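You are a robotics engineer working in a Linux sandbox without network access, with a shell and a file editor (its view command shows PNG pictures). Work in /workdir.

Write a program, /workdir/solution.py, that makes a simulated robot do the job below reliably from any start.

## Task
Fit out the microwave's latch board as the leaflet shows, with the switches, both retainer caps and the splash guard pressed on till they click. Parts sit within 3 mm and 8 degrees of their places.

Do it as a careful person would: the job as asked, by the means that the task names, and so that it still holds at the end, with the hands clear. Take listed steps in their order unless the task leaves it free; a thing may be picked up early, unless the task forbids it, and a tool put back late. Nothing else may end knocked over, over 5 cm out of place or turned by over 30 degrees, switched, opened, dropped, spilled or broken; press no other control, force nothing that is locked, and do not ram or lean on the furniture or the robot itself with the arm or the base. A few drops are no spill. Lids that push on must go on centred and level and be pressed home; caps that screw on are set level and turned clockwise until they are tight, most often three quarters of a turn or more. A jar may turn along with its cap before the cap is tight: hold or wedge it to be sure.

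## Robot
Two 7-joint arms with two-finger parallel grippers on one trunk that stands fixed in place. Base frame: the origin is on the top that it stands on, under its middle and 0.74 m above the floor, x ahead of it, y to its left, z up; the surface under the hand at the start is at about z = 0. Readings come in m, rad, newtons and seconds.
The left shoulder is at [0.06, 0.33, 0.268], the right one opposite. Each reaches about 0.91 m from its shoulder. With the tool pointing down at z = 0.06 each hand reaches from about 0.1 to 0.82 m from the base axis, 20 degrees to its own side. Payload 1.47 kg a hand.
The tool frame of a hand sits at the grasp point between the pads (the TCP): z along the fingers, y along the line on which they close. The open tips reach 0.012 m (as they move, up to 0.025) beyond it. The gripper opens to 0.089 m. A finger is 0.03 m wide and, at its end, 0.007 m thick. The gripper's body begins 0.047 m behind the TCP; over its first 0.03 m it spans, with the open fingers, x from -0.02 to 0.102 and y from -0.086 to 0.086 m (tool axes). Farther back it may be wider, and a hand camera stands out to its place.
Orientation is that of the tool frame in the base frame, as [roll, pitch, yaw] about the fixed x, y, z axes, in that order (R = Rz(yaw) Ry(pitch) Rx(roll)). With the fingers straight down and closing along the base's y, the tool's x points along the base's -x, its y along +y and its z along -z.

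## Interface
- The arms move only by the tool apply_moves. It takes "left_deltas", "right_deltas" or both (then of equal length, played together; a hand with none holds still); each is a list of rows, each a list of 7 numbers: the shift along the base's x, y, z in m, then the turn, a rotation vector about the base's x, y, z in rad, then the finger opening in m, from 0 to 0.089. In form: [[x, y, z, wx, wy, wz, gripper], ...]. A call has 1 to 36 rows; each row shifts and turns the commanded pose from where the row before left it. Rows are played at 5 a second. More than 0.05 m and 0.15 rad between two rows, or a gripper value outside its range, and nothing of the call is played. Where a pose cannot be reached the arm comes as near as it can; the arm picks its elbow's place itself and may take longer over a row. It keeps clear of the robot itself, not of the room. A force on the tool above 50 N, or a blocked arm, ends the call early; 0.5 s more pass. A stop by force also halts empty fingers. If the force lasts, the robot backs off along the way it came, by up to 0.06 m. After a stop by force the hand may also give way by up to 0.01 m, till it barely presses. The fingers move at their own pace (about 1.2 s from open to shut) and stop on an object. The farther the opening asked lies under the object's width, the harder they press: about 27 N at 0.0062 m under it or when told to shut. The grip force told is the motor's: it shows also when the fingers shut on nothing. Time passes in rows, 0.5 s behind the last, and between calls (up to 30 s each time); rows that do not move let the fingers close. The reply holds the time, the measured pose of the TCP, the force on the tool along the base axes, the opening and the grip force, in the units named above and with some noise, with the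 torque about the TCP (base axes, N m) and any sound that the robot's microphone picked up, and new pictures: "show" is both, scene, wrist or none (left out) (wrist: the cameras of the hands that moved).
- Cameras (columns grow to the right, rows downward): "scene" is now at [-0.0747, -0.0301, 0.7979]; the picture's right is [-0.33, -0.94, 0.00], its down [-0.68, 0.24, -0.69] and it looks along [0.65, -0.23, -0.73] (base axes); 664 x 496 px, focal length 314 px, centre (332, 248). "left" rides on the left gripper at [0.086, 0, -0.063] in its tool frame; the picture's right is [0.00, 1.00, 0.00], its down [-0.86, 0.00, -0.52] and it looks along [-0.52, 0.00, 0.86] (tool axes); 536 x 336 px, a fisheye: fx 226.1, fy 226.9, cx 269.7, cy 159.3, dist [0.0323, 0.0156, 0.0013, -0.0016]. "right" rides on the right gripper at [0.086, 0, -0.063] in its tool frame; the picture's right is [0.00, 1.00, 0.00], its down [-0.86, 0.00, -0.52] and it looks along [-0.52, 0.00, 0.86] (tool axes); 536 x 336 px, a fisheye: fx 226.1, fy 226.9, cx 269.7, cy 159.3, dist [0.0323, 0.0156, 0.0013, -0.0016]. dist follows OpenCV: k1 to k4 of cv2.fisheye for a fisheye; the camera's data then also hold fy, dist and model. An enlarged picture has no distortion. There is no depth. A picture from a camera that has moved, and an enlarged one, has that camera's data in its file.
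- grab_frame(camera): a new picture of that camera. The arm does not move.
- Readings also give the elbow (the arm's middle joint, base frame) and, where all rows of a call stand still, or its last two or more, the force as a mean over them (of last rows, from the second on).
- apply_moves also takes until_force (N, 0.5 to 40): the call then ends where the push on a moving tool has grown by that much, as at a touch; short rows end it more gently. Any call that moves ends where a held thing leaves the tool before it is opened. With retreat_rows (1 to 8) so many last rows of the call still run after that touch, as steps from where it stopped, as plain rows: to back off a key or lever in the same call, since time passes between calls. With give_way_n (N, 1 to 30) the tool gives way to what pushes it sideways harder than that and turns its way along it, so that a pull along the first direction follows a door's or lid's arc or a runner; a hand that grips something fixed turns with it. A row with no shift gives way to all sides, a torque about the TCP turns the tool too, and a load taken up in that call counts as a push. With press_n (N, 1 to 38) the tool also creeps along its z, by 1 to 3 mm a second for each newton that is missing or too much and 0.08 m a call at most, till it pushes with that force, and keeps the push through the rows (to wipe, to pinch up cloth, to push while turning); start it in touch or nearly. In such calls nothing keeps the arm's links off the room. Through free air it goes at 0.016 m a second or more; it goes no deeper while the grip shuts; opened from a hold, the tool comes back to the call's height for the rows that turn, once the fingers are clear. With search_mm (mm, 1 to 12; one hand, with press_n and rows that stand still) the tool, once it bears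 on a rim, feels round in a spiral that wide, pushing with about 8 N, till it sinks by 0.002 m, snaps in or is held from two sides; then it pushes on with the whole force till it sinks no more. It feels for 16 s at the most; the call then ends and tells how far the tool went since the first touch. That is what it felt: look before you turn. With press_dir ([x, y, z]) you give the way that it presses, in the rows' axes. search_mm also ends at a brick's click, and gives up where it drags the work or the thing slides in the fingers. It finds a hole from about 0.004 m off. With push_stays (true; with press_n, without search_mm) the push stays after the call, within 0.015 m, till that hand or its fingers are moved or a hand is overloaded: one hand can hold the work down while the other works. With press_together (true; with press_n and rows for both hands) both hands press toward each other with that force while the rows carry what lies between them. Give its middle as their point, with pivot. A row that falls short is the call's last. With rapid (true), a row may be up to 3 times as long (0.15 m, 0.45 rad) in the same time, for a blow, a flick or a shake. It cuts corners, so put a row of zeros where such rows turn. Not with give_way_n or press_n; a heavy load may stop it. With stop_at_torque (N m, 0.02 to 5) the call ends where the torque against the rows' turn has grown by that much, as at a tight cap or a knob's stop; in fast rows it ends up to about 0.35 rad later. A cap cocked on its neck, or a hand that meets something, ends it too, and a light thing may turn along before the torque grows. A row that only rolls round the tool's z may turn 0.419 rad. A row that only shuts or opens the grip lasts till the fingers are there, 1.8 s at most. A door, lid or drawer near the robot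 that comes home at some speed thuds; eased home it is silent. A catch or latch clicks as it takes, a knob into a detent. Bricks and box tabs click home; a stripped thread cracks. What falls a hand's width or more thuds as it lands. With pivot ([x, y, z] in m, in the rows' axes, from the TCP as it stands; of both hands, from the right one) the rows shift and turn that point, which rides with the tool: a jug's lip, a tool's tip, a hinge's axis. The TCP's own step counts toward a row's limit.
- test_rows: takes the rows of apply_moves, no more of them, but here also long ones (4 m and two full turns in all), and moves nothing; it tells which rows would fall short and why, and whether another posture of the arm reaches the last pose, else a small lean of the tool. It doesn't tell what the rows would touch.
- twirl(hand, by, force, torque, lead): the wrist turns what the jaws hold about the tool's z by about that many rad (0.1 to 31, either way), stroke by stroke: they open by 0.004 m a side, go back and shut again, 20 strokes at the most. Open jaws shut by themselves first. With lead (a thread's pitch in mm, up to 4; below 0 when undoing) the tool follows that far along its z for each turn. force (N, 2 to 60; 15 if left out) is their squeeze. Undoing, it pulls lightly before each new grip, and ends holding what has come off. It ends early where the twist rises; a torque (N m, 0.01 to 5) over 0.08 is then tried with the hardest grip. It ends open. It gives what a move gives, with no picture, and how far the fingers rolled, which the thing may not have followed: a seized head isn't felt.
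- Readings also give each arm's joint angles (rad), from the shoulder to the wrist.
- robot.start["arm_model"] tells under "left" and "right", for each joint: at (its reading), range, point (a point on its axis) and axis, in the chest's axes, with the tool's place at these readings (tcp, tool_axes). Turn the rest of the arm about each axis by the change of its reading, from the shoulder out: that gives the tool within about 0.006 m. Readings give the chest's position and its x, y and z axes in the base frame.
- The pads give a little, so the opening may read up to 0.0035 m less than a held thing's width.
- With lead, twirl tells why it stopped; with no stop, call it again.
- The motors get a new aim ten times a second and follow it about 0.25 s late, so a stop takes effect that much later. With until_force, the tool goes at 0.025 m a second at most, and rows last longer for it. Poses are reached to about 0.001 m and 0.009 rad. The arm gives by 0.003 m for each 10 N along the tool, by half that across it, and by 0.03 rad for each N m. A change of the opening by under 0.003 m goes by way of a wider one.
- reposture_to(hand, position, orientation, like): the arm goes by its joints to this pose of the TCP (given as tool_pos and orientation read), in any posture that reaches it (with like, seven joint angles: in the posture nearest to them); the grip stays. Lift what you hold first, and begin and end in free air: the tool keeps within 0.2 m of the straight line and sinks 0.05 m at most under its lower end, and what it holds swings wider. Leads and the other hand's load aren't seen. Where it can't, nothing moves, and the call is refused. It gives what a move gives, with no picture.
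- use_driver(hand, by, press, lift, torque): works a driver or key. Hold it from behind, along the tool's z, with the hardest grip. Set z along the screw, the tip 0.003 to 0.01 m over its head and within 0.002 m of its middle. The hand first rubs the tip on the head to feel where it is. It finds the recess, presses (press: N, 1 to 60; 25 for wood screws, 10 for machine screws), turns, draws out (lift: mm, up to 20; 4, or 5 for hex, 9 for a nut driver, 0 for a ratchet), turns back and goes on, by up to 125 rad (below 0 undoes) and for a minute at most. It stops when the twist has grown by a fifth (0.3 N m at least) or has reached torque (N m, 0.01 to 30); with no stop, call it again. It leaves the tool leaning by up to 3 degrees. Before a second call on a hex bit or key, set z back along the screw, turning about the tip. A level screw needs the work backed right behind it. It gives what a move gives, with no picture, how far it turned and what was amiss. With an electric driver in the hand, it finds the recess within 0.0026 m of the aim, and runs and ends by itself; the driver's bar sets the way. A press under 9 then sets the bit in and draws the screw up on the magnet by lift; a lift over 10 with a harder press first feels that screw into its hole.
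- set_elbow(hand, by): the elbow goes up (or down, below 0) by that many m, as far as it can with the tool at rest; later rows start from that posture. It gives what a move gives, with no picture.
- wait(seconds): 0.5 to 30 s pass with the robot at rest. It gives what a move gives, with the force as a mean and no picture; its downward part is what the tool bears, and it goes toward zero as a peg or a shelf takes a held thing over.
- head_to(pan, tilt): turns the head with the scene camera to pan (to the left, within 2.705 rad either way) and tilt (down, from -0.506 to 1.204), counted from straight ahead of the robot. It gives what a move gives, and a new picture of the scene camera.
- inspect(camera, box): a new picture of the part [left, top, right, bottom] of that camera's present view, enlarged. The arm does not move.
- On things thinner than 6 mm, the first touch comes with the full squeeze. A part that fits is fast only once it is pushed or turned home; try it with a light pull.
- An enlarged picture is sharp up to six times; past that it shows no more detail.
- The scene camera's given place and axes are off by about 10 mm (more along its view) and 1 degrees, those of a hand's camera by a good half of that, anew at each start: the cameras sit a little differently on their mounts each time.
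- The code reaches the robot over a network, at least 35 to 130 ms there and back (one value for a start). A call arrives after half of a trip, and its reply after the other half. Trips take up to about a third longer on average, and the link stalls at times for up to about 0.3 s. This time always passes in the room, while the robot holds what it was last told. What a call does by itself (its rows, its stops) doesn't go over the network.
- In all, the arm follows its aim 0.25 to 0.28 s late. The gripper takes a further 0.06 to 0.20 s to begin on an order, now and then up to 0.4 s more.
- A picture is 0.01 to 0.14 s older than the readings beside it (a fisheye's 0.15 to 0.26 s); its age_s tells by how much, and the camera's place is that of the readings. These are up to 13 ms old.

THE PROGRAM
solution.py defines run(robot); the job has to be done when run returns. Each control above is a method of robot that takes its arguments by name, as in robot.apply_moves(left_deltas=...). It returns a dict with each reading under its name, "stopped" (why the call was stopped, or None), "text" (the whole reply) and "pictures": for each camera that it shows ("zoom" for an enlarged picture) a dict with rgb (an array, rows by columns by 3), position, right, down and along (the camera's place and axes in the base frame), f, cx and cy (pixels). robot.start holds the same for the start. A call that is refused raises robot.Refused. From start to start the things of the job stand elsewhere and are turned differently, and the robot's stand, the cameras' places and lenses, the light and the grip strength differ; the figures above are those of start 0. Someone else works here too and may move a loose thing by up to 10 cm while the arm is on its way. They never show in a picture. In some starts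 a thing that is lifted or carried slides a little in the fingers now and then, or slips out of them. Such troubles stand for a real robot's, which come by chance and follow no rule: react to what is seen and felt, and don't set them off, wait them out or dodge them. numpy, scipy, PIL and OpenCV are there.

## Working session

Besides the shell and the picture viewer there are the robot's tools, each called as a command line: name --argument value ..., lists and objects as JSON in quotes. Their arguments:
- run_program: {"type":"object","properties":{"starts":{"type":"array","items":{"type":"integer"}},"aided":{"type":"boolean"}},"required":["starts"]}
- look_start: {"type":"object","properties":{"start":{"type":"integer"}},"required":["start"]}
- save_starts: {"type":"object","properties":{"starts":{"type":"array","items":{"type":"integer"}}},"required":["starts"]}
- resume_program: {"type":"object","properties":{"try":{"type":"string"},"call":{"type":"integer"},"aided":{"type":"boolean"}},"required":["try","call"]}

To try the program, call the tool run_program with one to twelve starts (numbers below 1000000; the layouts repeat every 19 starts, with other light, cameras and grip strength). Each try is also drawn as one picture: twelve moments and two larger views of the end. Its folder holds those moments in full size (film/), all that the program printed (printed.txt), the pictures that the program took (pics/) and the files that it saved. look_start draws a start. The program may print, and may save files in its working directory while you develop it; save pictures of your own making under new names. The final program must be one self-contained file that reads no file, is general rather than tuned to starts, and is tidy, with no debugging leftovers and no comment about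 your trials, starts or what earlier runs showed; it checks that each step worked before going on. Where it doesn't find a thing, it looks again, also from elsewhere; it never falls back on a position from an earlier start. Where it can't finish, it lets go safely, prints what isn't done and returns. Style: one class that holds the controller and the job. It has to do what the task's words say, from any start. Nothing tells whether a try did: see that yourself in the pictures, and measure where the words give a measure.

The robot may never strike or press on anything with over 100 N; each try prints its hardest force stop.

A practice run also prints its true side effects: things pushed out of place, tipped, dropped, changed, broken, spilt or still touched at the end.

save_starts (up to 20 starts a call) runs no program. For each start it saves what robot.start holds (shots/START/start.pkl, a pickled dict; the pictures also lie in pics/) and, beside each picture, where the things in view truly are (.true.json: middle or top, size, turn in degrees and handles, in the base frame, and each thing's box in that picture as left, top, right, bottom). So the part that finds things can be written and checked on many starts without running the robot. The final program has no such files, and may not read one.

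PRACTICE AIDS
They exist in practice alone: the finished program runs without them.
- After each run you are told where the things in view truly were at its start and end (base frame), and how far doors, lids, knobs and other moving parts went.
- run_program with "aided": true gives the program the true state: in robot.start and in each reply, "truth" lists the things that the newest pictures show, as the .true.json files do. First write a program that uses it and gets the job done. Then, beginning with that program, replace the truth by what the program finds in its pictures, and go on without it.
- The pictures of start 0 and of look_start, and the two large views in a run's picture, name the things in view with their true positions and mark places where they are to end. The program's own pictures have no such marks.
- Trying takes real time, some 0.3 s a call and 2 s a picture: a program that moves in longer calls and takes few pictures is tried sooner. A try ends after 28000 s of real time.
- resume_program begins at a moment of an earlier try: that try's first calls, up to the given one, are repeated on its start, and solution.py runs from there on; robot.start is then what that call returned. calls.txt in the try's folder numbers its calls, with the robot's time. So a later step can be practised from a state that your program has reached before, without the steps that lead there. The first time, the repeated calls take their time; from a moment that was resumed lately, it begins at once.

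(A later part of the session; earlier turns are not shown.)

```bash
cd /workdir && cat src/n_find.py src/o_handle.py
```

```text
    def prepare(self):
        """Finds the board, the stand and the table's edge, and calibrates all three cameras on the board."""
        self.find_board()
        self.hands = sorted(HANDS, key=lambda h: np.linalg.norm(self.arms[h].shoulder - self.board[:3, 3]))
        for hand in self.hands:
            self.free_way(hand)
            self.calibrate(hand)
        self.free_way()
        views = self.head_views()
        seen = fit_edges(model(PLATE + FIXTURE[:1] + JOB_BOARD, 4 * MM), self.board, views,
                         np.array([8, 6, 4, 3, 2, 1.5]) * MM, [0.005] * 3 + [0.02] * 3)
        correction = self.board @ inverse(seen)
        self.scene_fix = correction @ self.scene_fix
        for view in views:
            view.camera = correction @ view.camera
        self.table_edge = match_table_edge(views, self.board)

    # ------------------------------------------------------------ finding the parts

    def free_way(self, hand=None):
        """Parks every hand but this one."""
        for other in HANDS:
            if other != hand:
                self.park(other)

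    def head_views(self):
        """Two enlarged pictures of the head camera that cover the work place."""
        whole, views = self.scene_view(self.scene), []
        for low, high in ((-0.44, 0.03), (-0.03, 0.44)):
            pixels = project(whole, apply(self.board, grid([-0.16, low, -PLATE_HEIGHT], [0.26, high, 0], 1)))
            window = np.clip(np.r_[pixels.min(0), pixels.max(0)], 0, whole.image.shape[1::-1] * 2)
            reply = self.robot.inspect(camera="scene", box=window.astype(int).tolist())
            views.append(self.scene_view(reply["pictures"]["zoom"]))
        return views

    def covers(self):
        return [(KINDS[part.name].bounds, part.where) for part in self.mounted]

    def arm_covers(self):
        covers = []
        for hand, arm in self.arms.items():
            balls = zip(*arm_balls(arm, self.joints(hand)))
            covers += [([box(*np.ravel([(c - r) / MM, (c + r) / MM], "F")) for c, r in balls], pose()),
                       ([box(-70, 115, -100, 100, -200, 25)], self.tool(hand))]
        return covers

    def add_sightings(self, views, covers):
        """Notes what the views show of loose parts that are not known yet."""
        for new in merge_sightings([s for view in views for s in sightings(view, self, covers)]):
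            x, y, _ = apply(inverse(self.board), new.spot)
            known = any(old.colour == new.colour and np.linalg.norm(old.spot - new.spot) < np.sqrt(old.area)
                        for old in self.parts)
            if x > -0.2 and abs(y) < 0.5 and not known and self.names_for(new):
                new.doubtful |= any(np.linalg.norm(new.spot - spot) < 0.006 for spot in self.false_spots)
                self.parts.append(new)

    def survey(self):
        """Takes stock of the loose parts with the head camera."""
        self.free_way()
        self.parts = []
        self.add_sightings(self.head_views(), self.covers() + self.arm_covers())

    def names_for(self, part):
        """The kinds of part, of those still loose, that a sighting could be."""
        loose = [name for name, _ in STEPS[len(self.mounted):]]
        return [name for name in KINDS if name in loose and KINDS[name].colour == part.colour]

    def looking_hand(self, spot):
        """The hand to look at a spot with, once the other is out of its way."""
        first, second = (np.linalg.norm((self.arms[hand].shoulder - spot)[:2]) for hand in self.hands)
        hand = self.hands[int(first > 0.62 and second < first)]
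        self.free_way(hand)
        return hand

    def locate(self, part):
        """Measures the kind and the pose of a sighted part from close by. A false sighting is struck off."""
        hand, names = self.looking_hand(part.spot), self.names_for(part)
        radius, ahead = max(KINDS[name].size for name in names) / 2 + 0.018, self.azimuth(hand, part.spot)
        across = (part.yaw - ahead) % np.pi - np.pi / 2
        rounds = [(0.0, (-2.1, 0.0, 2.1)), (0.04, sorted(wrap(across + np.array([0, 0.5, np.pi]))))]
        views, merit, lead = [], 0, 0
        for out, yaws in rounds:
            if merit < 0.66 or lead < 0.03:
                wishes = [((TRAVEL_HEIGHT - part.spot[2]) * EZ + out * heading(ahead + yaw), yaw, 0 * EZ) for yaw in yaws]
                views += self.viewpoints(hand, part.spot, radius, wishes)
                where, merit, lead, name = max(((*search_pose(KINDS[n], views, self, part.spot, self.covers()), n)
                                                for n in names), key=lambda fit: fit[1])
                if merit < 0.3:
                    break
        if merit < 0.5:
            self.false_spots.append(part.spot)
            self.parts = [p for p in self.parts if p is not part]
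        else:
            part.name, part.where, part.doubtful = name, where, False
            part.spot = apply(where, KINDS[name].middle[:3, 3])

    def wide_views(self):
        """Looks over the work place with the hand cameras, one stretch after another."""
        for x, y in ((0.0, 0.0), (0.13, 0.17), (0.13, -0.17), (0.08, 0.38), (0.08, -0.38), (-0.1, 0.33), (-0.1, -0.33)):
            target = apply(self.board, np.array([x, y, -0.02]))
            hand = self.looking_hand(target)
            for view in self.viewpoints(hand, target, 0.2, [(0.19 * EZ, yaw, 0 * EZ) for yaw in (0.0, 1.6)]):
                yield view

    def find(self, name):
        """A loose part of this kind, located; where the head camera shows none, the hands look for it."""
        kind, more = KINDS[name], self.wide_views()
        while True:
            found = [p for p in self.parts if p.name == name]
            unsure = [p for p in self.parts if p.name is None and p.colour == kind.colour]
            if found:
                return found[0]
            if unsure:
                self.locate(min(unsure, key=lambda p: p.doubtful + abs(np.log(p.area / kind.area))))
            else:
                self.add_sightings([next(more, None) or fail("it is nowhere to be seen")], self.covers())

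    # ------------------------------------------------------------ planning

    def obstacles(self, around, but=None):
        """Points on the things near a spot, each with the room that it is to be given."""
        things = [(apply(self.board, STUD_POINTS), 0.8 * MM)]
        things += [(apply(part.where, KINDS[part.name].points), 0.5 * MM) for part in self.mounted]
        for part in self.parts:
            if part.name is None:
                outline = part.outline[::len(part.outline) // 40 + 1]
                things.append((np.vstack([outline + z * EZ for z in (0, 0.01)]), 0.014))
            elif part is not but:
                things.append((apply(part.where, KINDS[part.name].points), 1.2 * MM))
        points = np.vstack([np.column_stack([p, np.full(len(p), room)]) for p, room in things])
        return points[np.linalg.norm(points[:, :3] - around, axis=1) < 0.24]

    def is_clear(self, tool, cover, obstacles):
        """Whether the hand keeps off the ground and off the obstacles."""
        if ground_room(self.board, apply(tool, cover.points)).min() < 0.7 * MM:
            return False
        points = apply(inverse(tool), obstacles[:, :3])
        near = (np.abs(points[:, :2]) < 0.125).all(1) & (points[:, 2] < 0.042)
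        return (distance(cover.shape, points[near]) > obstacles[near, 3]).all()

    def way_to(self, at, width, obstacles, kind, where):
        """How a hand gets down to a part, or away from it: the poses, and the gap beside each finger."""
        near = at @ pose(-0.018 * EZ)
        own = np.column_stack([apply(where, kind.points), np.zeros(len(kind.points))])
        for gap in (5 * MM, 2.5 * MM):
            cover = hand_cover(width, gap)
            if (all(self.is_clear(at @ pose(-back * EZ), cover, obstacles) for back in (0, 0.009))
                    and all(self.is_clear(shifted(near, up * EZ), cover, np.vstack([obstacles, own]))
                            for up in (0, 0.012, 0.03))):
                lowest = min(apply(near, cover.points)[:, 2].min(), own[:, 2].min() + near[2, 3] - at[2, 3])
                hover = shifted(near, max(CLUTTER_HEIGHT + 5 * MM - lowest, 0.017) * EZ)
                return Record(at=at, near=near, hover=hover, opening=width + 2 * gap)
        return None

    def can_go(self, hand, way):
        return self.posture(hand, way.hover, [way.near, way.at]) is not None

    def way_to_grip(self, part, grip, obstacles):
        kind, at = KINDS[part.name], part.where @ grip.tool
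        tried = any(np.linalg.norm(at[:3, 3] - old[:3, 3]) < 0.006 and abs(at[:3, 1] @ old[:3, 1]) > 0.95
                    and at[:3, 2] @ old[:3, 2] > 0.97 for old in self.failed_grips)
        if tried or angle(at[:3, 2], -EZ) > STEEPEST_LEAN:
            return None
        return self.way_to(at, grip.width, obstacles, kind, part.where)

    def mounting_plan(self, part, place):
        """A hand, a grip and the ways to take a part straight to its place, or None."""
        kind, goal = KINDS[part.name], self.board @ pose(np.array(place) * MM)
        here, there = self.obstacles(part.spot, part), self.obstacles(goal[:3, 3], part)
        picks = [(grip, self.way_to_grip(part, grip, here)) for grip in kind.mounting]
        picks = sorted((pick for pick in picks if pick[1]), key=lambda pick: -pick[1].opening)
        for hand, (grip, pick) in product(self.hands, picks):
            if self.can_go(hand, pick):
                for seat in self.seats(kind, goal, grip):
                    put = self.way_to(seat @ grip.tool, grip.width, there, kind, seat)
                    if put and self.can_go(hand, put):
                        return Record(hand=hand, grip=grip, pick=pick, put=put, goal=seat)
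        return None

    @staticmethod
    def seats(kind, goal, grip):
        """The poses in which a part may go on; a round one is turned so that the fingers close along x."""
        spin = np.arctan2(grip.tool[1, 1], grip.tool[0, 1])
        return [goal @ pose(turn=(turn - spin) * EZ) for turn in (0, np.pi)] if kind.round else [goal]

    def free_spots(self, part):
        """Spots on the job board and on the table, away from the other parts, the handiest first."""
        spots = apply(self.board, grid([-0.035, -0.33, 0], [0.135, 0.33, 0], 0.035))
        others = np.vstack([self.board[:3, 3], *(p.outline if p.name is None else apply(p.where, KINDS[p.name].points)
                                                 for p in self.parts if p is not part)])
        room = np.linalg.norm((spots[:, None] - others)[..., :2], axis=2).min(1)
        handy = (self.board[:3, 3] + 0.09 * self.board[:3, 0] + 0.1 * self.arms[self.hands[0]].side * self.board[:3, 1])
        spots[:, 2] = [max(z for z in (0, 0.012) if ground_room(self.board, s * [1, 1, 0] + (z - MM) * EZ) < 0) for s in spots]
        order = np.argsort(np.linalg.norm(spots - handy, axis=1) - 4 * np.minimum(room, 0.075))
        reach = np.linalg.norm((spots - self.arms[self.hands[0]].shoulder)[:, :2], axis=1)
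        return [spots[k] for k in order if room[k] > 0.04 and 0.3 < reach[k] < 0.64]

    def stands_free(self, kind, where, level, obstacles):
        """Whether a part has level ground under it, with room to topple and to be gripped again."""
        flat = apply(where, kind.points[::len(kind.points) // 60]) * [1, 1, 0]
        ring = np.vstack([flat + 0.017 * heading(a) for a in np.arange(8) * 45 * DEG]) + level * EZ
        if ground_room(self.board, ring - MM * EZ).max() > 0 or ground_room(self.board, ring + MM * EZ).min() < 0:
            return False
        gaps = np.linalg.norm(flat[:, None, :2] - obstacles[::3, :2], axis=2) - obstacles[::3, 3]
        return apply(inverse(self.table_edge), flat)[:, 0].max() < -0.05 and gaps.min(initial=1) > 0.025

    def way_to_lay(self, hand, part, grip, down):
        """The way to lay a part down at a free spot, with this direction of it pointing down, or None."""
        kind = KINDS[part.name]
        held = pose(turn=swing(down, -EZ))
        held = pose(-apply(held, kind.middle[:3, 3]) * [1, 1, 0] - apply(held, kind.model.corners)[:, 2].min() * EZ) @ held
        facing, trials = yaw_and_lean(held @ grip.tool)[0], 0
        for spot in self.free_spots(part):
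            obstacles = self.obstacles(spot, part)
            for turn in np.array([0, 1, -1, 2, -2, 3, -3, 4, -4, 5, -5, 6]) * 30 * DEG:
                where = pose(spot, (self.azimuth(hand, spot) + turn - facing) * EZ) @ held
                if self.stands_free(kind, where, spot[2], obstacles):
                    way = self.way_to(where @ grip.tool, grip.width, obstacles, kind, where)
                    if way and self.can_go(hand, way):
                        return way
                    trials += 1
                    if trials > 80:
                        return None
        return None

    def turning_plan(self, part):
        """A hand, a grip and the ways to lay a part down at a free spot, as upright as it can get, or None."""
        kind, obstacles, trials = KINDS[part.name], self.obstacles(part.spot, part), 0
        for turning in turning_plans(part.name, part.where):
            pick = self.way_to_grip(part, turning.grip, obstacles)
            hands = [hand for hand in self.hands if pick and self.can_go(hand, pick)]
            for hand in hands if hands and grip_fits(kind, turning.grip) else ():
                put = self.way_to_lay(hand, part, turning.grip, turning.down)
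                if put:
                    return Record(hand=hand, grip=turning.grip, pick=pick, put=put)
                trials += 1
                if trials > 12:
                    return None
        return None

    # ------------------------------------------------------------ picking and laying down

    def check_hold(self, hand):
        """Raises unless the fingers stand as wide as the part that they should hold."""
        load = self.arms[hand].load
        if not -4.5 * MM < self.width(hand) - load.grip.width < 2.5 * MM:
            fail("it is not between the fingers")

    def check_load(self, hand):
        """Measures with the hand's camera how the part lies in the fingers; raises if it has slid far."""
        load, tool = self.arms[hand].load, self.tool(hand)
        kind, about = load.kind, tool @ pose(apply(load.where, load.kind.middle[:3, 3]))
        views = sharpened(kind, [self.look(hand, about[:3, 3], min(kind.size / 2 + 0.012, 0.06))])
        spread = [0.02 * MM, 0.5 * MM, 3 * MM, 0.003, 0.05, 0.05]
        guesses = [shifted(tool @ load.where, slide * tool[:3, 2]) for slide in np.arange(-4, 7, 2) * MM]
        fits = [fit_edges(kind.model, g, views, np.array([1.5, 1, 0.6, 0.4]) * MM, spread, about) for g in guesses]
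        support, where = max(((edge_support(kind.model, fit, views), fit) for fit in fits), key=lambda fit: fit[0])
        seen = inverse(tool) @ where
        slide = np.linalg.norm(apply(where, kind.middle[:3, 3]) - about[:3, 3])
        if support < 0.4 or slide > 4 * MM or angle(seen[:3, 2], load.where[:3, 2]) > 7 * DEG:
            fail("it has slid in the fingers")
        load.where = shifted(load.where, seen[:3, 3] - load.where[:3, 3]) if kind.round else seen

    def pick(self, part, plan):
        """Grips a located part and lifts it; raises if it is not there or not held."""
        hand, grip, way = plan.hand, plan.grip, plan.pick
        self.free_way(hand)
        self.failed_grips.append(way.at)
        self.travel(hand, way.hover, [way.near, way.at])
        self.set_opening(hand, way.opening)
        blocked = self.feel_to(hand, way.near) > 0
        if not blocked:
            self.reposture(hand, way.near, self.joints(hand))
            blocked = self.feel_to(hand, way.at) > 2.5 * MM
        if blocked:
            self.move(hand, shifted(way.near, 0.01 * EZ))
            fail("something is in the fingers' way")
        self.play(hand, [], grip.width - 8 * MM, rest=3)
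        centre = tip_reach(grip.width) * EZ
        offset = apply(inverse(self.tool(hand)) @ way.at, centre) - centre
        self.arms[hand].load = Record(kind=KINDS[part.name], part=part, grip=grip,
                                      where=shifted(inverse(grip.tool), offset * [1, 0, 1]))
        self.check_hold(hand)
        self.rise(hand)
        self.check_hold(hand)
        self.failed_grips.pop()

    def release(self, hand, opening):
        """Opens the fingers a little and draws them off the part."""
        self.set_opening(hand, opening)
        self.arms[hand].load = None
        self.move(hand, self.tool(hand) @ pose(-0.018 * EZ), stride=0.006)
        self.rise(hand)

    def lay_down(self, hand, way):
        """Lowers the held part till it touches the ground, and lets go."""
        self.travel(hand, way.hover, [way.near, way.at])
        self.check_hold(hand)
        self.feel_to(hand, shifted(way.at, -3 * MM * EZ), 2)
        self.release(hand, way.opening)

    def let_go(self):
        """After a mishap: lays down what a hand still holds, and lifts both hands clear."""
        for hand, arm in self.arms.items():
            load = arm.load
            if load is not None and self.width(hand) > arm.opening + 2 * MM:
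                where = self.tool(hand) @ load.where
                if ground_room(self.board, apply(where, load.kind.model.corners)).min() > 3 * MM:
                    way = self.way_to_lay(hand, load.part, load.grip, -where[2, :3])
                    if way:
                        self.reach(hand, way.hover, [way.near, way.at])
                    self.feel_to(hand, shifted(self.tool(hand), -0.3 * EZ), 2)
            if load is not None:
                self.release(hand, self.width(hand) + 8 * MM)
            self.rise(hand)
```

```bash
cd /workdir && cat src/p_mount.py; cat dev/tracer.py dev/trace.py dev/d.py dev/sum.py dev/exp.py; ls runs dev
```

```text
    # ------------------------------------------------------------ putting the parts on

    def put_on(self, plan):
        """Carries the held part to its place, feels for its pins or its post, presses it on and lets go."""
        hand, load, up = plan.hand, self.arms[plan.hand].load, self.board[:3, 2]
        self.travel(hand, plan.put.hover, [plan.put.near, plan.put.at])
        self.check_hold(hand)
        self.check_load(hand)
        seat = plan.goal @ inverse(load.where)
        self.reposture(hand, shifted(seat, 0.026 * up), self.joints(hand))
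        self.insert(hand, seat, up)
        self.release(hand, plan.put.opening)

    def insert(self, hand, seat, up):
        load = self.arms[hand].load
        self.clicks = 0
        self.move(hand, shifted(seat, -2 * MM * up), stride=2 * MM, until_force=3)
        for force in load.kind.presses:
            height = (self.tool(hand)[:3, 3] - seat[:3, 3]) @ up
            if self.clicks > 0 if load.kind.snaps else height < 2.5 * MM:
                return
            self.play(hand, [], rest=3, press_n=force, search_mm=3)
        height = (self.tool(hand)[:3, 3] - seat[:3, 3]) @ up
        if self.clicks < 1 and height > 2.5 * MM:
            self.rise(hand)
            fail("it does not go onto its place")

    def press_home(self, part):
        """Presses on a part in its place with the shut fingertips."""
        hand, way = part.hand, part.way
        self.free_way(hand)
        self.travel(hand, way.hover, [way.near, way.at])
        self.set_opening(hand, 0)
        self.move(hand, way.at, stride=3 * MM, until_force=3)
        self.play(hand, [], rest=8, press_n=25)
        self.move(hand, way.hover, stride=0.01)

    def is_in_place(self, part):
        """Whether the hand's camera shows a part well within its place."""
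        kind, goal = KINDS[part.name], part.where
        target = apply(goal, kind.middle[:3, 3])
        wishes = [((TRAVEL_HEIGHT - target[2]) * EZ, yaw, 0 * EZ) for yaw in (-1.0, 1.0)]
        views = sharpened(kind, list(self.viewpoints(part.hand, target, kind.size / 2 + 0.012, wishes)))
        if not views:
            fail("its place cannot be seen")
        where = fit_edges(kind.model, goal, views, np.array([2.5, 1.5, 1, 0.6]) * MM, [3 * MM] * 3 + [0.1] * 3,
                          goal @ kind.middle)
        return edge_support(kind.model, where, views) > 0.35 and apart(kind, where, goal) < 2.5 * MM

    def mount(self, part, plan):
        """Puts a located part on, and makes sure that it is in its place and has clicked."""
        self.pick(part, plan)
        self.put_on(plan)
        placed = Record(name=part.name, where=plan.goal, hand=plan.hand, way=plan.put)
        if not self.is_in_place(placed):
            fail("it does not sit in its place")
        due = int(KINDS[part.name].snaps)
        for other in [placed, *self.mounted[::-1]]:
            if self.clicks < due and KINDS[other.name].snaps:
                self.press_home(other)
        if self.clicks < due:
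            fail("it has not clicked")
        self.mounted.append(placed)

    def try_step(self, name, place):
        """One go at a step: puts the part on, or else lays it or a neighbour down where it is handier."""
        self.survey()
        part = self.find(name)
        plan = self.mounting_plan(part, place)
        while plan is None:
            near = [p for p in self.parts if p.name is None and np.linalg.norm(p.outline - part.spot, axis=1).min() < 0.12]
            if not near:
                break
            self.locate(min(near, key=lambda p: np.linalg.norm(p.outline - part.spot, axis=1).min()))
            plan = self.mounting_plan(part, place)
        if plan:
            self.mount(part, plan)
            return True
        for mover in sorted((p for p in self.parts if p.name), key=lambda p: np.linalg.norm(p.spot - part.spot)):
            plan = self.turning_plan(mover)
            if plan:
                self.pick(mover, plan)
                self.lay_down(plan.hand, plan.put)
                return False
        self.failed_grips.clear()
        fail("there is no way to grip it")

    def do_step(self, name, place):
        for _ in range(10):
            try:
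                self.let_go()
                if self.try_step(name, place):
                    return
            except RuntimeError as trouble:
                print(f"{name}: {trouble}")
        fail("too many tries")

    def run(self):
        try:
            self.prepare()
            for name, place in STEPS:
                self.do_step(name, place)
        except RuntimeError as trouble:
            print(f"Stopped: {trouble}")
        self.let_go()
        self.free_way()
        print("Not done:", [name for name, _ in STEPS[len(self.mounted):]])


def run(robot):
    LatchBoardJob(robot).run()
"dev harness: traces the job's methods, saves views and state"
import sys,time,pickle,traceback,types,os,copy,numpy as np,cv2
np.set_printoptions(precision=1,suppress=True,linewidth=200)
class Wrap:
    def __init__(s,r): s.r=r; s.start=r.start; s.Refused=r.Refused; s.n=0; s.pics=0; s.truth={}; s.log=[]; s.tr=0; s.loud=False
    def attempt(s,f,name,k):
        try: return f(**k)
        except s.Refused as e: print('      REFUSED',name,k.get('hand'),np.round(k.get('position',0),3),str(e)[:150]); raise
    def __getattr__(s,name):
        f=getattr(s.r,name)
        def call(**k):
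            t=time.time(); s.n+=1; o=s.attempt(f,name,k); s.tr+=time.time()-t; s.pics+=len(o.get('pictures',{}))
            if o.get('truth'): s.truth=o['truth']
            h=k.get('hand') or ('left' if 'left_deltas' in k else 'right' if 'right_deltas' in k else None)
            if h and (s.loud or o.get('heard') or o.get('stopped')):
                rows=np.array(k.get(h+'_deltas',np.zeros((1,7)))); opt={a:b for a,b in k.items() if a not in(h+'_deltas','hand','position','orientation','like')}
                p=np.array(o[h+'_tool_pos']); 
                print(f"      #{s.n} {name[:5]} {h[0]} n={len(rows)} d={rows[:,:3].sum(0)*1000} g={rows[-1,6]*1000:.1f} {opt or ''} -> p={p*1000} F={np.array(o[h+'_ft_force'])} w={o[h+'_gripper_width']*1000:.1f}/{o[h+'_gripper_force']} {o.get('heard') or ''} {str(o.get('stopped') or '')[22:80]}")
            s.log.append((name,k,{a:b for a,b in o.items() if a!='pictures'}))
            return o
        return call
def setup(robot,G,state=None):
    r=Wrap(robot); J=G['LatchBoardJob']; Rot=G['Rotation']; t0=time.time(); MM=.001
    def show(X): return np.r_[X[:3,3]*1000,Rot.from_matrix(X[:3,:3]).as_euler('xyz',degrees=True)].round(1)
    def P(*a): print(f"[{r.n:3d} {time.time()-t0:4.0f}s]",*a,flush=True)
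    if state is None: j=J(r)
    else:
        j=J.__new__(J); j.__dict__.update(state); j.robot=r; j.readings=robot.start
    os.makedirs('views',exist_ok=True); last=[]
    def keep(tag,views,**k):
        V=[types.SimpleNamespace(**{**vars(v),'image':np.clip(v.image[...,:3],0,255).astype('f2')}) for v in views]
        pickle.dump(dict(views=V,board=j.board,stand=j.stand,table_edge=j.table_edge,mounted=j.mounted,truth=r.truth,**k),open(f'views/{r.n:04d}_{tag}.pkl','wb'))
    def save(tag,**k): pickle.dump(dict(state={a:b for a,b in j.__dict__.items() if a!='robot' and not callable(b)},**k),open(f'state_{r.n:04d}_{tag}.pkl','wb'))
    def hook(name,after=None,before=None):
        f=getattr(j,name,None)
        if f is None: return
        def g(*a,**k):
            n=len(last); t=time.time()
            if before: before(*a,**k)
            o=f(*a,**k)
            if after: after(o,last[n:],time.time()-t,*a,**k)
            return o
        setattr(j,name,g)
    inb=lambda X: show(G['inverse'](j.board)@X); inbp=lambda p:(G['apply'](G['inverse'](j.board),p)*1000).round()
    hook('look',lambda o,V,dt,*a,**k:last.append(o))
    hook('head_views',lambda o,V,dt:last.extend(o))
    fm=G['fit_mount']
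    def fit_mount(*a):
        o=fm(*a); P('mount',len(a[0]),show(G['inverse'](G['CAMERA_MOUNT'])@o[0]),f'zoom {o[1]:.4f} miss {o[3]:.2f} board',show(o[2])); return o
    G['fit_mount']=fit_mount
    sp=G['search_pose']
    def search_pose(kind,views,*a):
        o=sp(kind,views,*a); P('  search',[n for n,k in G['KINDS'].items() if k is kind][0],len(views),'none' if o[0] is None else f'{inb(o[0])} merit {o[1]:.2f} lead {o[2]:.2f}'); return o
    G['search_pose']=search_pose
    def sv(o,V,dt):
        P('survey',' '.join(f"{p.colour}{'?'*int(p.doubtful)}{inbp(p.spot)[:2].astype(int).tolist()}/{p.area*1e6:.0f}".replace(' ','') for p in j.parts)); keep('survey',V)
    hook('survey',sv)
    hook('locate',lambda o,V,dt,p:keep('locate',V,part=p))
    def pl(tag):
        def f(o,V,dt,part,*a):
            if not o: return P(tag,part.name,'NONE',f'{dt:.1f}s')
            P(tag,part.name,o.hand,f'w={o.grip.width*1000:.1f} open={o.pick.opening*1000:.1f} pick',inb(o.pick.at)[:3],f"lean {G['angle'](o.pick.at[:3,2],-G['EZ'])*57.3:.0f} put",inb(o.put.at)[:3],f"lean {G['angle'](o.put.at[:3,2],-G['EZ'])*57.3:.0f} {dt:.1f}s")
        return f
    hook('mounting_plan',pl('mplan')); hook('turning_plan',pl('tplan'))
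    es=G['edge_support']; fits=[]
    def edge_support(m,w,v):
        o=es(m,w,v); fits.append((o,w)); return o
    G['edge_support']=edge_support
    def always(name,fn):
        f=getattr(j,name)
        def g(*a):
            n=len(last); fits.clear(); pre=copy.copy(j.arms[a[0]].load) if isinstance(a[0],str) else None
            try: return f(*a)
            finally:
                if fits: fn(last[n:],max(fits,key=lambda x:x[0]),pre,*a)
        setattr(j,name,g)
    def ll(V,fit,L,hand):
        seen=G['inverse'](j.tool(hand))@fit[1]
        P('  load',L.part.name,'w',round(j.width(hand)*1000,1),'held',show(L.where)[:3],'seen-held',show(G['inverse'](L.where)@seen),f'support {fit[0]:.2f}'); keep('load',V,name=L.part.name,held=L.where,seen=seen)
    always('check_load',ll)
    def ip(V,fit,_,part):
        P('in place',part.name,len(V),show(G['inverse'](part.where)@fit[1]),f'support {fit[0]:.2f} clicks',j.clicks); keep('check',V,name=part.name,goal=part.where,seen=fit[1])
    always('is_in_place',ip)
    hook('press_home',None,lambda p:P('PRESS HOME',p.name))
    def loud(on):
        def f(*a,**k): r.loud=on
        return f
    hook('insert',None,lambda *a:(save('insert',args=a),loud(True)(),P('insert seat',show(a[1]))))
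    hook('release',None,loud(False))
    hook('do_step',None,lambda *a:(P('=====',a[0]),save('step'),last.clear()))
    return j,r,P,show
def run(robot,G,state=None,go=None):
    out=sys.stdout; sys.stdout=open('trace.txt','w')
    j,r,P,show=setup(robot,G,state)
    try: go(j) if go else j.run()
    except Exception: traceback.print_exc(file=sys.stdout)
    pickle.dump(r.log,open('log.pkl','wb'))
    sys.stdout.close(); sys.stdout=out
    P('mounted',len(j.mounted),'end; pictures',r.pics,'robot time',round(r.tr),'t',j.readings['t'])


def run(robot):
    import sys; sys.path.insert(0,'/workdir/dev')
    import tracer
    tracer.run(robot, globals())
import sys; sys.path.insert(0,'/workdir')
from job import *
import pickle,glob,time,json
np.set_printoptions(precision=2,suppress=True,linewidth=220)
RUNS={int(r.split('start')[-1]):r for r in sorted(glob.glob('/workdir/runs/01[45]_start*'))}
def data(s):
    d=pickle.load(open(RUNS[s]+'/data.pkl','rb'))
    for v in d.get('scene',[])+[v for p in d['parts'] for v in p['views']]+[d[k] for k in('leaflet','wide') if k in d]: v.image=v.image.astype('f4')
    return d
def rawviews(run):
    D=pickle.load(open(run+'/calls.pkl','rb')); j=LatchBoardJob(Record(start=D['start'])); V=[]
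    for name,k,o in D['calls']:
        if 'left_tool_pos' in o: j.readings=o
        if name=='inspect' and k['camera']!='scene':
            h=k['camera']; t=j.tool(h); v=view_of(o['pictures']['zoom'],t@CAMERA_MOUNT,t,j.width(h)); v.hand=h; V.append(v)
    return V
def img(v,sc=1,gain=1): return cv2.resize(np.clip(v.image[...,::-1]*gain,0,255).astype('u1'),None,fx=sc,fy=sc,interpolation=cv2.INTER_CUBIC if sc>1 else cv2.INTER_AREA)
def dots(im,uv,sc=1,col=(0,255,0),r=.5):
    for a in uv: cv2.circle(im,tuple(np.round(((a+.5)*sc-.5)*16).astype(int).tolist()),int(16*r),col,-1,cv2.LINE_AA,4)
    return im
def draw(v,thing,X,sc=1,gain=1,im=None,col=(0,255,0)):
    e=visible_edges(thing,apply(inverse(X),v.camera[:3,3])); return dots(img(v,sc,gain) if im is None else im,project(v,apply(X,e.place)),sc,col)
def label(im,t): cv2.putText(im,str(t),(2,12),0,.45,(0,255,255),1); return im
def tile(I,cols,out='/tmp/a.png'):
    H=max(i.shape[0] for i in I); W=max(i.shape[1] for i in I)
    I=[np.pad(i,((0,H-i.shape[0]),(0,W-i.shape[1]),(0,0))) for i in I]
    while len(I)%cols: I.append(I[0]*0)
    cv2.imwrite(out,np.vstack([np.hstack(I[k:k+cols]) for k in range(0,len(I),cols)]))
def show(X): return np.r_[X[:3,3]*1000,Rotation.from_matrix(X[:3,:3]).as_euler('xyz',degrees=True)].round(1)
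def trueboard(d): return pose([t for t in d['things'] if t['name']=='latch board'][0]['centre'])
def restore(run,call,tag='step'):
    "the job as it was at a saved state"
    import glob
    run=run if run.startswith('/') else '/workdir/runs/'+run
    f=[f for f in sorted(glob.glob(f'{run}/state_*_{tag}.pkl')) if int(f.split('state_')[1][:4])<=call][-1]
    S=pickle.load(open(f,'rb')); j=LatchBoardJob.__new__(LatchBoardJob); j.__dict__.update(S['state']); return j
def kept(run,call):
    run=run if run.startswith('/') else '/workdir/runs/'+run
    d=pickle.load(open(glob.glob(f'{run}/views/{call:04d}_*.pkl')[0],'rb'))
    for v in d['views']: v.image=v.image.astype('f4')
    return d
import sys,glob,re,os
for run in sorted((r for a in sys.argv[1:] for r in glob.glob(f'/workdir/runs/{a}*')),key=lambda r:(r.split('_')[0],int(r.split('start')[-1]))):
    f=run+'/trace.txt' if os.path.exists(run+'/trace.txt') else run+'/printed.txt'
    print('#####',run.split('/')[-1]); n=0
    for l in open(f):
        l=l.rstrip(); keep=False
        if l.startswith('...') or not l: continue
        if l.startswith('      #'):
            keep='pop' in l or ('search_mm' in l and 'snap' not in l and "'press_n': 8" not in l) or 'left the' in l or 'held thing' in l
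            l=re.sub(r' d=\[.*?\] g=\S+','',l)
        elif l.startswith('['):
            keep=any(k in l for k in('tplan','PRESS'))
            m=re.search(r'load .*seen-held \[(.*?)\] support (\S+)',l) or re.search(r'in place .*?\[(.*?)\] support (\S+)',l)
            if m:
                v=list(map(float,m.group(1).split())); keep=max(map(abs,v[:3]))>1.7 or max(map(abs,v[3:]))>3 or float(m.group(2))<.45
            m=re.search(r'miss (\S+)',l)
            if m: keep=float(m.group(1))>.35
            m=re.search(r'search (\w+) (\d).*merit (\S+)',l)
            if m: keep=int(m.group(2))!=3 or .5<float(m.group(3))<.66
        else: keep=l!='Not done: []'
        if keep:
            n+=1
            if n<int(os.environ.get('N',22)): print(re.sub(r' +',' ',l)[:170])


def run(robot):
    import sys,pickle; sys.path.insert(0,'/workdir/dev')
    import tracer
    S=pickle.load(open('/workdir/runs/016_start18/state_0124_insert.pkl','rb'))
    j,r,P,show=tracer.setup(robot,globals(),S['state']); hand,seat,up=S['args']; r.loud=True
    above=shifted(seat,10*MM*up)
    def rep(T): j.reposture(hand,T,j.joints(hand)); print('   err',(j.tool(hand)[:3,3]-T[:3,3])*1000,turn_between(T,j.tool(hand))*1000)
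    for k in range(3): rep(shifted(above,(k%2)*3*MM*up))
    j.play(hand,[],rest=2)
    for k in range(3): j.play(hand,[[0,0,(-1)**k*1e-3,0,0,0]])
    for dx,dy in((1.5,0),(0,-1.5),(-1.5,1.5),(0,0)):
        P('offset',dx,dy); rep(shifted(above,np.array([dx,dy,-1.5])*MM))
        t=j.readings['t']; j.play(hand,[],rest=3,press_n=12,search_mm=3); print(j.readings['t']-t,j.readings['text'][:900] if dx==1.5 else '')
        j.play(hand,[],rest=2)
        for k in range(1): j.move(hand,shifted(j.tool(hand),14*MM*up),stride=.002,until_force=25)
        j.look_at_load(hand,j.arms[hand].load.seen)
dev:
__pycache__
collect.py
d.py
exp.py
fit_board.py
fit_board2.py
fit_guard.py
fit_parts.py
fit_pins.py
geo.py
h.py
logged.py
show.py
sift_ba.py
sum.py
t_arm.py
t_board.py
t_cal.py
t_cal2.py
t_col.py
t_col2.py
t_drift.py
t_g1.py
t_hand.py
t_leaf.py
t_m.py
t_mask.py
t_ortho.py
t_ov.py
t_overlay.py
t_pose.py
t_reach.py
t_rep.py
t_scale.py
t_still.py
t_surv.py
t_turn.py
t_view.py
t_view2.py
trace.py
tracer.py
v_load.py
vis.py

runs:
002_start1
003_start0
004_start0
005_start0
006_start0
007_start0
008_start1
008_start9
009_start0
010_start9
011_start0
012_start0
012_start4
013_start0
014_start0
014_start1
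014_start12
014_start2
014_start3
014_start4
015_start10
015_start13
015_start14
015_start16
015_start17
015_start5
015_start6
015_start7
015_start8
015_start9
016_start18
016_start4
017_start18
018_start0
018_start1
018_start2
018_start3
018_start4
018_start5
018_start6
018_start7
018_start8
018_start9
```

```bash
cd /workdir && for s in 0 2 4 5 6 7 8 9; do echo "### $s"; awk '/===== cap/{p=1} /===== guard/{p=0} p' runs/018_start$s/printed.txt | grep -E "insert seat|      #|in place|PRESS|load" | head -24 | sed -e 's/  */ /g' | cut -c1-210; done
```

```text
### 0
 #261 apply l n=18 d=[ 2.2 -2.4 -53.5] g=6.8 {'until_force': 2} -> p=[ 488.2 -257.6 41.4] F=[-0.1 0.9 0.9] w=14.8/17.9 t hand): the force on the tool changed by as much as was a
 #296 apply r n=19 d=[ 13.8 8.5 -53.7] g=6.8 {'until_force': 2} -> p=[ 491.2 -272.1 41.8] F=[0.2 0.3 2. ] w=14.8/19.1 ht hand): the force on the tool changed by as much as was 
[322 782s] load cap w 14.7 held [ 0.3 0. 27.1] seen-held [ 0.3 -0.1 -0.1 -1.3 0. -0.1] support 0.64
[323 784s] insert seat [ 415.6 -150.2 67.2 180. -0. 89.8]
 #324 apply r n=14 d=[ -0.2 -0.7 -27.9] g=6.8 {'until_force': 3} -> p=[ 415.5 -151. 68.6] F=[ 1. -0.3 0.8] w=14.7/20.3 ht hand): the force on the tool changed by as much as was 
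 #325 apply r n=3 d=[0. 0. 0.] g=6.8 {'press_n': 18, 'search_mm': 3} -> p=[ 416. -150.8 66.4] F=[-0.1 0.5 -0.8] w=14.7/21.3 snap t hand): it sank and bears again, or is held from two side
[334 810s] in place cap 2 [-0. -0.3 1.1 -1.2 0.3 -0. ] support 0.68 clicks 1
[356 856s] load cap w 14.7 held [ 0.1 0. 29. ] seen-held [ 0.3 -0.1 0.9 -1.4 -0. -0.6] support 0.60
[357 857s] insert seat [415.9 -77. 68.2 180. -0. 89.8]
 #358 apply r n=15 d=[ 0.6 -0.2 -28.3] g=6.8 {'until_force': 3} -> p=[416.1 -77.4 73. ] F=[-0.1 0.1 -0.7] w=14.7/17.9 ht hand): the force on the tool changed by as much as was 
 #359 apply r n=3 d=[0. 0. 0.] g=6.8 {'press_n': 18, 'search_mm': 3} -> p=[416.1 -77. 66.5] F=[ 0.2 0.5 -1. ] w=14.7/18.2 snap t hand): it sank and bears again, or is held from two side
[368 880s] in place cap 2 [-0.1 -0.5 0.9 -1.1 -0.4 0. ] support 0.71 clicks 1
### 2
[252 632s] load cap w 14.6 held [-0.3 0. 27. ] seen-held [ 0.2 -0.3 0.1 -1.6 0. -0.1] support 0.63
[253 633s] insert seat [ 415.2 -249.6 66.5 180. -0. 90.1]
 #254 apply r n=14 d=[ -0.3 0.2 -28. ] g=6.8 {'until_force': 3} -> p=[ 415.8 -249.7 68.5] F=[-0.1 -0.9 0.5] w=14.6/18.2 ht hand): the force on the tool changed by as much as was 
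 #255 apply r n=3 d=[0. 0. 0.] g=6.8 {'press_n': 18, 'search_mm': 3} -> p=[ 416.1 -249.8 55.3] F=[ 0. -0.6 -0.3] w=14.6/17.3 snap t hand): it sank and bears again, or is held from two side
[265 668s] in place cap 2 [ 0. -0.5 0.9 -1.4 0.5 -0. ] support 0.68 clicks 1
[287 712s] load cap w 15.0 held [ 0.2 0. 27.7] seen-held [ 0.2 -0.1 0.1 -1.2 0.1 -0.1] support 0.61
[288 714s] insert seat [ 415.1 -177.1 67.5 180. -0. 90.1]
 #289 apply r n=14 d=[ 0.3 0. -27.9] g=6.8 {'until_force': 3} -> p=[ 415.7 -177.2 69.2] F=[0.2 0.1 0. ] w=15.0/18.5 ht hand): the force on the tool changed by as much as was 
 #290 apply r n=3 d=[0. 0. 0.] g=6.8 {'press_n': 18, 'search_mm': 3} -> p=[ 415.8 -176.7 55.1] F=[-0.2 0. 0.8] w=14.3/18.2 t hand): it sank and bears again, or is held from two side
 #291 apply r n=3 d=[0. 0. 0.] g=6.8 {'press_n': 22, 'search_mm': 3} -> p=[ 416.3 -177.4 56.1] F=[-1.8 0. 3. ] w=14.3/18.7 t hand): it sank and bears again, or is held from two side
[301 768s] in place cap 2 [ 0.7 -0.5 1.9 -0.4 -0.4 0. ] support 0.70 clicks 0
[301 768s] PRESS HOME cap
 #304 apply r n=12 d=[ 0. -0.2 -35.1] g=0.0 {'until_force': 3} -> p=[ 415.5 -176.9 77.1] F=[ 0.1 -0.2 1. ] w=0.0/21.5 ht hand): the force on the tool changed by as much as was 
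 #305 apply r n=8 d=[0. 0. 0.] g=0.0 {'press_n': 25} -> p=[ 416.2 -176.4 75.5] F=[-9.8 -5.5 25.5] w=0.0/21.9 snap 
### 4
[355 830s] load cap w 14.8 held [ 0. 0. 28.1] seen-held [ 0.1 -0.2 -0. -1.6 -1.5 -0.5] support 0.64
[356 832s] insert seat [366. 100.4 68.1 180. 0. 89.9]
 #357 apply l n=14 d=[ 0.3 -0.4 -27.5] g=6.8 {'until_force': 3} -> p=[365.5 100.2 70. ] F=[-0.3 -0.1 0.2] w=14.8/22.3 t hand): the force on the tool changed by as much as was a
 #358 apply l n=3 d=[0. 0. 0.] g=6.8 {'press_n': 18, 'search_mm': 3} -> p=[366.1 99.6 67.1] F=[ 0. 0.1 -0.3] w=14.8/22.8 snap hand): it sank and bears again, or is held from two sides
[367 855s] in place cap 2 [ 0. -0.2 0.7 -1. 0.1 0. ] support 0.69 clicks 1
[391 910s] load cap w 14.9 held [ 0.1 0. 27.8] seen-held [-0.2 0.1 -0. 0.1 0.1 0. ] support 0.61
[392 911s] insert seat [366. 173.1 67.7 180. 0. 89.9]
 #393 apply r n=14 d=[ 0.2 -0.5 -27.9] g=6.8 {'until_force': 3} -> p=[366.1 173.7 72.9] F=[ 0.1 -0.3 1.4] w=14.9/21.2 ht hand): the force on the tool changed by as much as was 
 #394 apply r n=3 d=[0. 0. 0.] g=6.8 {'press_n': 18, 'search_mm': 3} -> p=[366. 173.2 65.6] F=[ 0.8 1.1 -1.4] w=14.9/21.6 snap t hand): it sank and bears again, or is held from two side
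[403 937s] in place cap 2 [-0.3 0.1 0.7 -0.3 -0.2 0. ] support 0.66 clicks 1
### 5
[233 608s] load cap w 15.3 held [ 0.6 0. 27.6] seen-held [-0.2 -0.1 0.7 -2. 0.1 -0.2] support 0.60
[234 609s] insert seat [ 366.1 -0.6 66.9 -180. -0. 90. ]
 #235 apply l n=15 d=[ 0. -0.3 -28.2] g=6.8 {'until_force': 3} -> p=[365.9 -0.2 69.4] F=[-0.3 -0.8 1. ] w=15.3/19.2 t hand): the force on the tool changed by as much as was a
 #236 apply l n=3 d=[0. 0. 0.] g=6.8 {'press_n': 18, 'search_mm': 3} -> p=[366.1 -0.7 66.8] F=[-0.6 -0.7 -0.2] w=14.7/28.3 snap hand): it sank and bears again, or is held from two sides
[245 633s] in place cap 2 [-0.2 -0.1 0.8 -0.1 0.8 -0. ] support 0.71 clicks 1
 #268 apply l n=18 d=[ -1.8 2.2 -53.6] g=6.8 {'until_force': 2} -> p=[398.4 189.1 41.7] F=[-0.7 0.4 0.1] w=14.9/20.8 t hand): the force on the tool changed by as much as was a
 #323 apply r n=19 d=[ 2.6 15.5 -54.2] g=6.8 {'until_force': 2} -> p=[449.2 41.7 41.9] F=[ 0.1 -0.3 0.3] w=14.8/21.8 ht hand): the force on the tool changed by as much as was 
[348 862s] load cap w 14.7 held [ 0.8 0. 27. ] seen-held [-0.1 -0. 0.7 -2.4 0. -0.1] support 0.59
[349 864s] insert seat [ 365.7 72.2 66.3 -180. -0. 90. ]
 #350 apply l n=14 d=[ -0.4 -0.1 -28. ] g=6.8 {'until_force': 3} -> p=[365.7 72. 68.4] F=[0.1 0.2 0.6] w=14.7/21.4 t hand): the force on the tool changed by as much as was a
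 #351 apply l n=3 d=[0. 0. 0.] g=6.8 {'press_n': 18, 'search_mm': 3} -> p=[365.8 71.8 55.2] F=[ 0.6 0. -0.2] w=14.7/20.6 snap hand): it sank and bears again, or is held from two sides
[361 896s] in place cap 2 [0. 0.1 0.9 0.3 0.4 0. ] support 0.73 clicks 1
### 6
[288 723s] load cap w 14.8 held [-0.8 0. 27.2] seen-held [ 0.3 -0.6 0.3 -2.7 0. -0.1] support 0.60
[289 724s] insert seat [ 415.5 -149. 66.8 180. -0. 89.8]
 #290 apply r n=15 d=[ 0. -0.2 -28.4] g=6.8 {'until_force': 3} -> p=[ 416.1 -148.9 71.9] F=[ 0. -1.2 0.1] w=14.8/21.6 ht hand): the force on the tool changed by as much as was 
 #291 apply r n=3 d=[0. 0. 0.] g=6.8 {'press_n': 18, 'search_mm': 3} -> p=[ 415.9 -148.8 64.8] F=[0.6 0.3 1.3] w=14.8/21.4 snap t hand): it sank and bears again, or is held from two side
[300 749s] in place cap 2 [-0.1 -0.4 0.8 -1.3 0. 0. ] support 0.64 clicks 1
[323 802s] load cap w 14.7 held [ 1.8 0. 27.5] seen-held [ 0.4 -0.4 0.5 -2.5 0. 0.1] support 0.58
[324 803s] insert seat [415.6 -78.6 67. 180. -0. 89.8]
 #325 apply r n=15 d=[ -0.2 0.1 -28.2] g=6.8 {'until_force': 3} -> p=[416. -78.7 69.3] F=[-0.9 1.1 0.6] w=14.7/22.2 ht hand): the force on the tool changed by as much as was 
 #326 apply r n=3 d=[0. 0. 0.] g=6.8 {'press_n': 18, 'search_mm': 3} -> p=[415.8 -78.6 66.8] F=[ 0.7 0.4 -0.2] w=14.7/22.1 snap t hand): it sank and bears again, or is held from two side
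[335 827s] in place cap 2 [-0. -0.4 0.8 -1.4 -1.1 0. ] support 0.63 clicks 1
### 7
[250 647s] load cap w 14.9 held [ 0.4 0. 27.5] seen-held [-0. -0.5 -0.4 -3. -0. 0.1] support 0.63
[251 649s] insert seat [365.5 -0.1 67.7 180. -0. 89.8]
 #252 apply l n=15 d=[ 0.4 -0.2 -28.5] g=6.8 {'until_force': 3} -> p=[365.8 -0.2 69.3] F=[0.7 0.3 0.3] w=14.9/17.6 t hand): the force on the tool changed by as much as was a
 #253 apply l n=3 d=[0. 0. 0.] g=6.8 {'press_n': 18, 'search_mm': 3} -> p=[365.7 -0.4 55.2] F=[-0.3 0.4 1.2] w=14.9/16.8 hand): it sank and bears again, or is held from two sides
 #254 apply l n=3 d=[0. 0. 0.] g=6.8 {'press_n': 22, 'search_mm': 3} -> p=[365.4 -0.7 55.2] F=[-0.1 0.6 0.8] w=14.9/16.3 hand): it sank and bears again, or is held from two sides
 #255 apply l n=2 d=[0. 0. 0.] g=24.8 -> p=[365.4 -0.7 55.1] F=[ 0.7 0.6 -0.5] w=24.8/0.0 snap 
[264 703s] in place cap 2 [-0.5 -0.2 0.3 -0.5 1.3 -0. ] support 0.67 clicks 1
 #287 apply l n=18 d=[ -1.4 0.9 -53.7] g=6.8 {'until_force': 2} -> p=[466.2 119.5 41.5] F=[0.4 0.9 1.5] w=14.8/18.8 t hand): the force on the tool changed by as much as was a
 #315 apply r n=18 d=[ -1.2 1.5 -53.5] g=6.8 {'until_force': 2} -> p=[462.3 135.7 39.2] F=[-0.5 0.3 0.8] w=14.7/18.3 ht hand): the force on the tool changed by as much as was 
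[340 888s] load cap w 14.8 held [ 1.1 0. 28.5] seen-held [-0. -0.2 0.5 -2.5 0.1 -0. ] support 0.60
[341 889s] insert seat [366.1 72.1 68. 180. -0. 89.8]
 #342 apply l n=14 d=[ -0. 0. -27.7] g=6.8 {'until_force': 3} -> p=[366.2 71.8 69.7] F=[0.3 0.5 0.8] w=14.8/16.2 t hand): the force on the tool changed by as much as was a
 #343 apply l n=3 d=[0. 0. 0.] g=6.8 {'press_n': 18, 'search_mm': 3} -> p=[365.8 71.5 55.3] F=[-1. -0.1 0.7] w=14.3/14.9 hand): it sank and bears again, or is held from two sides
 #344 apply l n=3 d=[0. 0. 0.] g=6.8 {'press_n': 22, 'search_mm': 3} -> p=[366. 70.5 55.6] F=[-6.9 7.3 10.3] w=14.3/15.0 
[354 970s] in place cap 2 [-0.7 -0.5 1.7 -1.1 2.1 -0. ] support 0.72 clicks 0
[354 970s] PRESS HOME cap
 #357 apply l n=12 d=[ 0.4 -0. -34.4] g=0.0 {'until_force': 3} -> p=[366.5 72.6 77.1] F=[-0.6 0.7 0.2] w=0.1/18.0 t hand): the force on the tool changed by as much as was a
 #358 apply l n=8 d=[0. 0. 0.] g=0.0 {'press_n': 25} -> p=[367.8 72.5 75.7] F=[-6.8 7.3 26.9] w=0.1/17.8 snap 
### 8
[328 763s] load cap w 14.7 held [-0.8 0. 28.2] seen-held [ 0.3 -0.1 0.5 -2.1 -0. 0.1] support 0.60
[329 765s] insert seat [365.7 1. 67.7 180. 0. 90. ]
 #330 apply l n=14 d=[ -0.1 0.1 -27.8] g=6.8 {'until_force': 3} -> p=[365.5 1.2 69.8] F=[ 0.1 -0.8 0.1] w=14.7/15.6 t hand): the force on the tool changed by as much as was a
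 #331 apply l n=3 d=[0. 0. 0.] g=6.8 {'press_n': 18, 'search_mm': 3} -> p=[365.6 1. 55.4] F=[-0.5 0.3 2.5] w=14.7/15.0 hand): it sank and bears again, or is held from two sides
 #332 apply l n=3 d=[0. 0. 0.] g=6.8 {'press_n': 22, 'search_mm': 3} -> p=[364.7 2.6 55.1] F=[ 5.2 -5.9 5.2] w=14.7/14.7 
[342 836s] in place cap 2 [-1.7 -0.1 2.1 -1.1 9.5 -0. ] support 0.56 clicks 0
[364 891s] load cap w 14.5 held [-0.9 0. 27.7] seen-held [ 0.3 -0.2 0.7 -1.8 0. -0.1] support 0.62
[365 892s] insert seat [365.5 1.1 67.1 180. 0. 90. ]
 #366 apply l n=14 d=[ -0.4 -0.2 -27.8] g=6.8 {'until_force': 3} -> p=[366.1 2.4 79.9] F=[ 0.3 -0.3 0.2] w=14.5/16.9 hand): the force on the tool changed by as much as was as
 #367 apply l n=3 d=[0. 0. 0.] g=6.8 {'press_n': 18, 'search_mm': 3} -> p=[366. 1.4 74.6] F=[-1. 0.6 0.1] w=14.5/17.4 snap hand): it sank and bears again, or is held from two sides
[376 916s] in place cap 2 [-2.2 -0.1 -1.1 -1.4 11.3 -0.1] support 0.45 clicks 1
### 9
[296 685s] load cap w 15.0 held [ 0.7 0. 27.8] seen-held [ 0.1 -0.6 0. -2.5 -0. 0.2] support 0.62
[297 686s] insert seat [ 415.8 -150.6 67.8 180. 0. 89.9]
 #298 apply r n=14 d=[ -0.3 -0. -27.6] g=6.8 {'until_force': 3} -> p=[ 415.9 -150.7 69.3] F=[-0.6 0. 0.3] w=15.0/21.5 ht hand): the force on the tool changed by as much as was 
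 #299 apply r n=3 d=[0. 0. 0.] g=6.8 {'press_n': 18, 'search_mm': 3} -> p=[ 416. -150.5 55.2] F=[-0.1 0.2 0.5] w=14.4/20.2 t hand): it sank and bears again, or is held from two side
 #300 apply r n=3 d=[0. 0. 0.] g=6.8 {'press_n': 22, 'search_mm': 3} -> p=[ 415.7 -151.9 55.3] F=[-3. -2.4 13.5] w=14.4/20.3 
 #301 apply r n=2 d=[0. 0. 0.] g=24.8 -> p=[ 415.7 -151.7 55.4] F=[ 0. -0.5 0.5] w=24.2/0.0 snap 
[310 770s] in place cap 2 [-0.2 -0.3 1. -1.1 0.4 -0. ] support 0.68 clicks 1
[333 816s] load cap w 14.9 held [-0.7 0. 27.2] seen-held [ 0.3 -1. -0.4 -2.9 -0.2 0.1] support 0.60
[334 818s] insert seat [415. -76.1 67.7 180. 0. 89.9]
 #335 apply l n=15 d=[ -0.6 -0. -28.3] g=6.8 {'until_force': 3} -> p=[415.2 -76.2 68.9] F=[ 2.3 -0.9 1.2] w=14.9/20.0 t hand): the force on the tool changed by as much as was a
 #336 apply l n=3 d=[0. 0. 0.] g=6.8 {'press_n': 18, 'search_mm': 3} -> p=[415.9 -77.1 55.3] F=[ 1.3 -1. 0.7] w=14.9/20.4 snap hand): it sank and bears again, or is held from two sides
[346 854s] in place cap 2 [-0. -0.3 0.8 -0.3 0.4 -0. ] support 0.66 clicks 1
```

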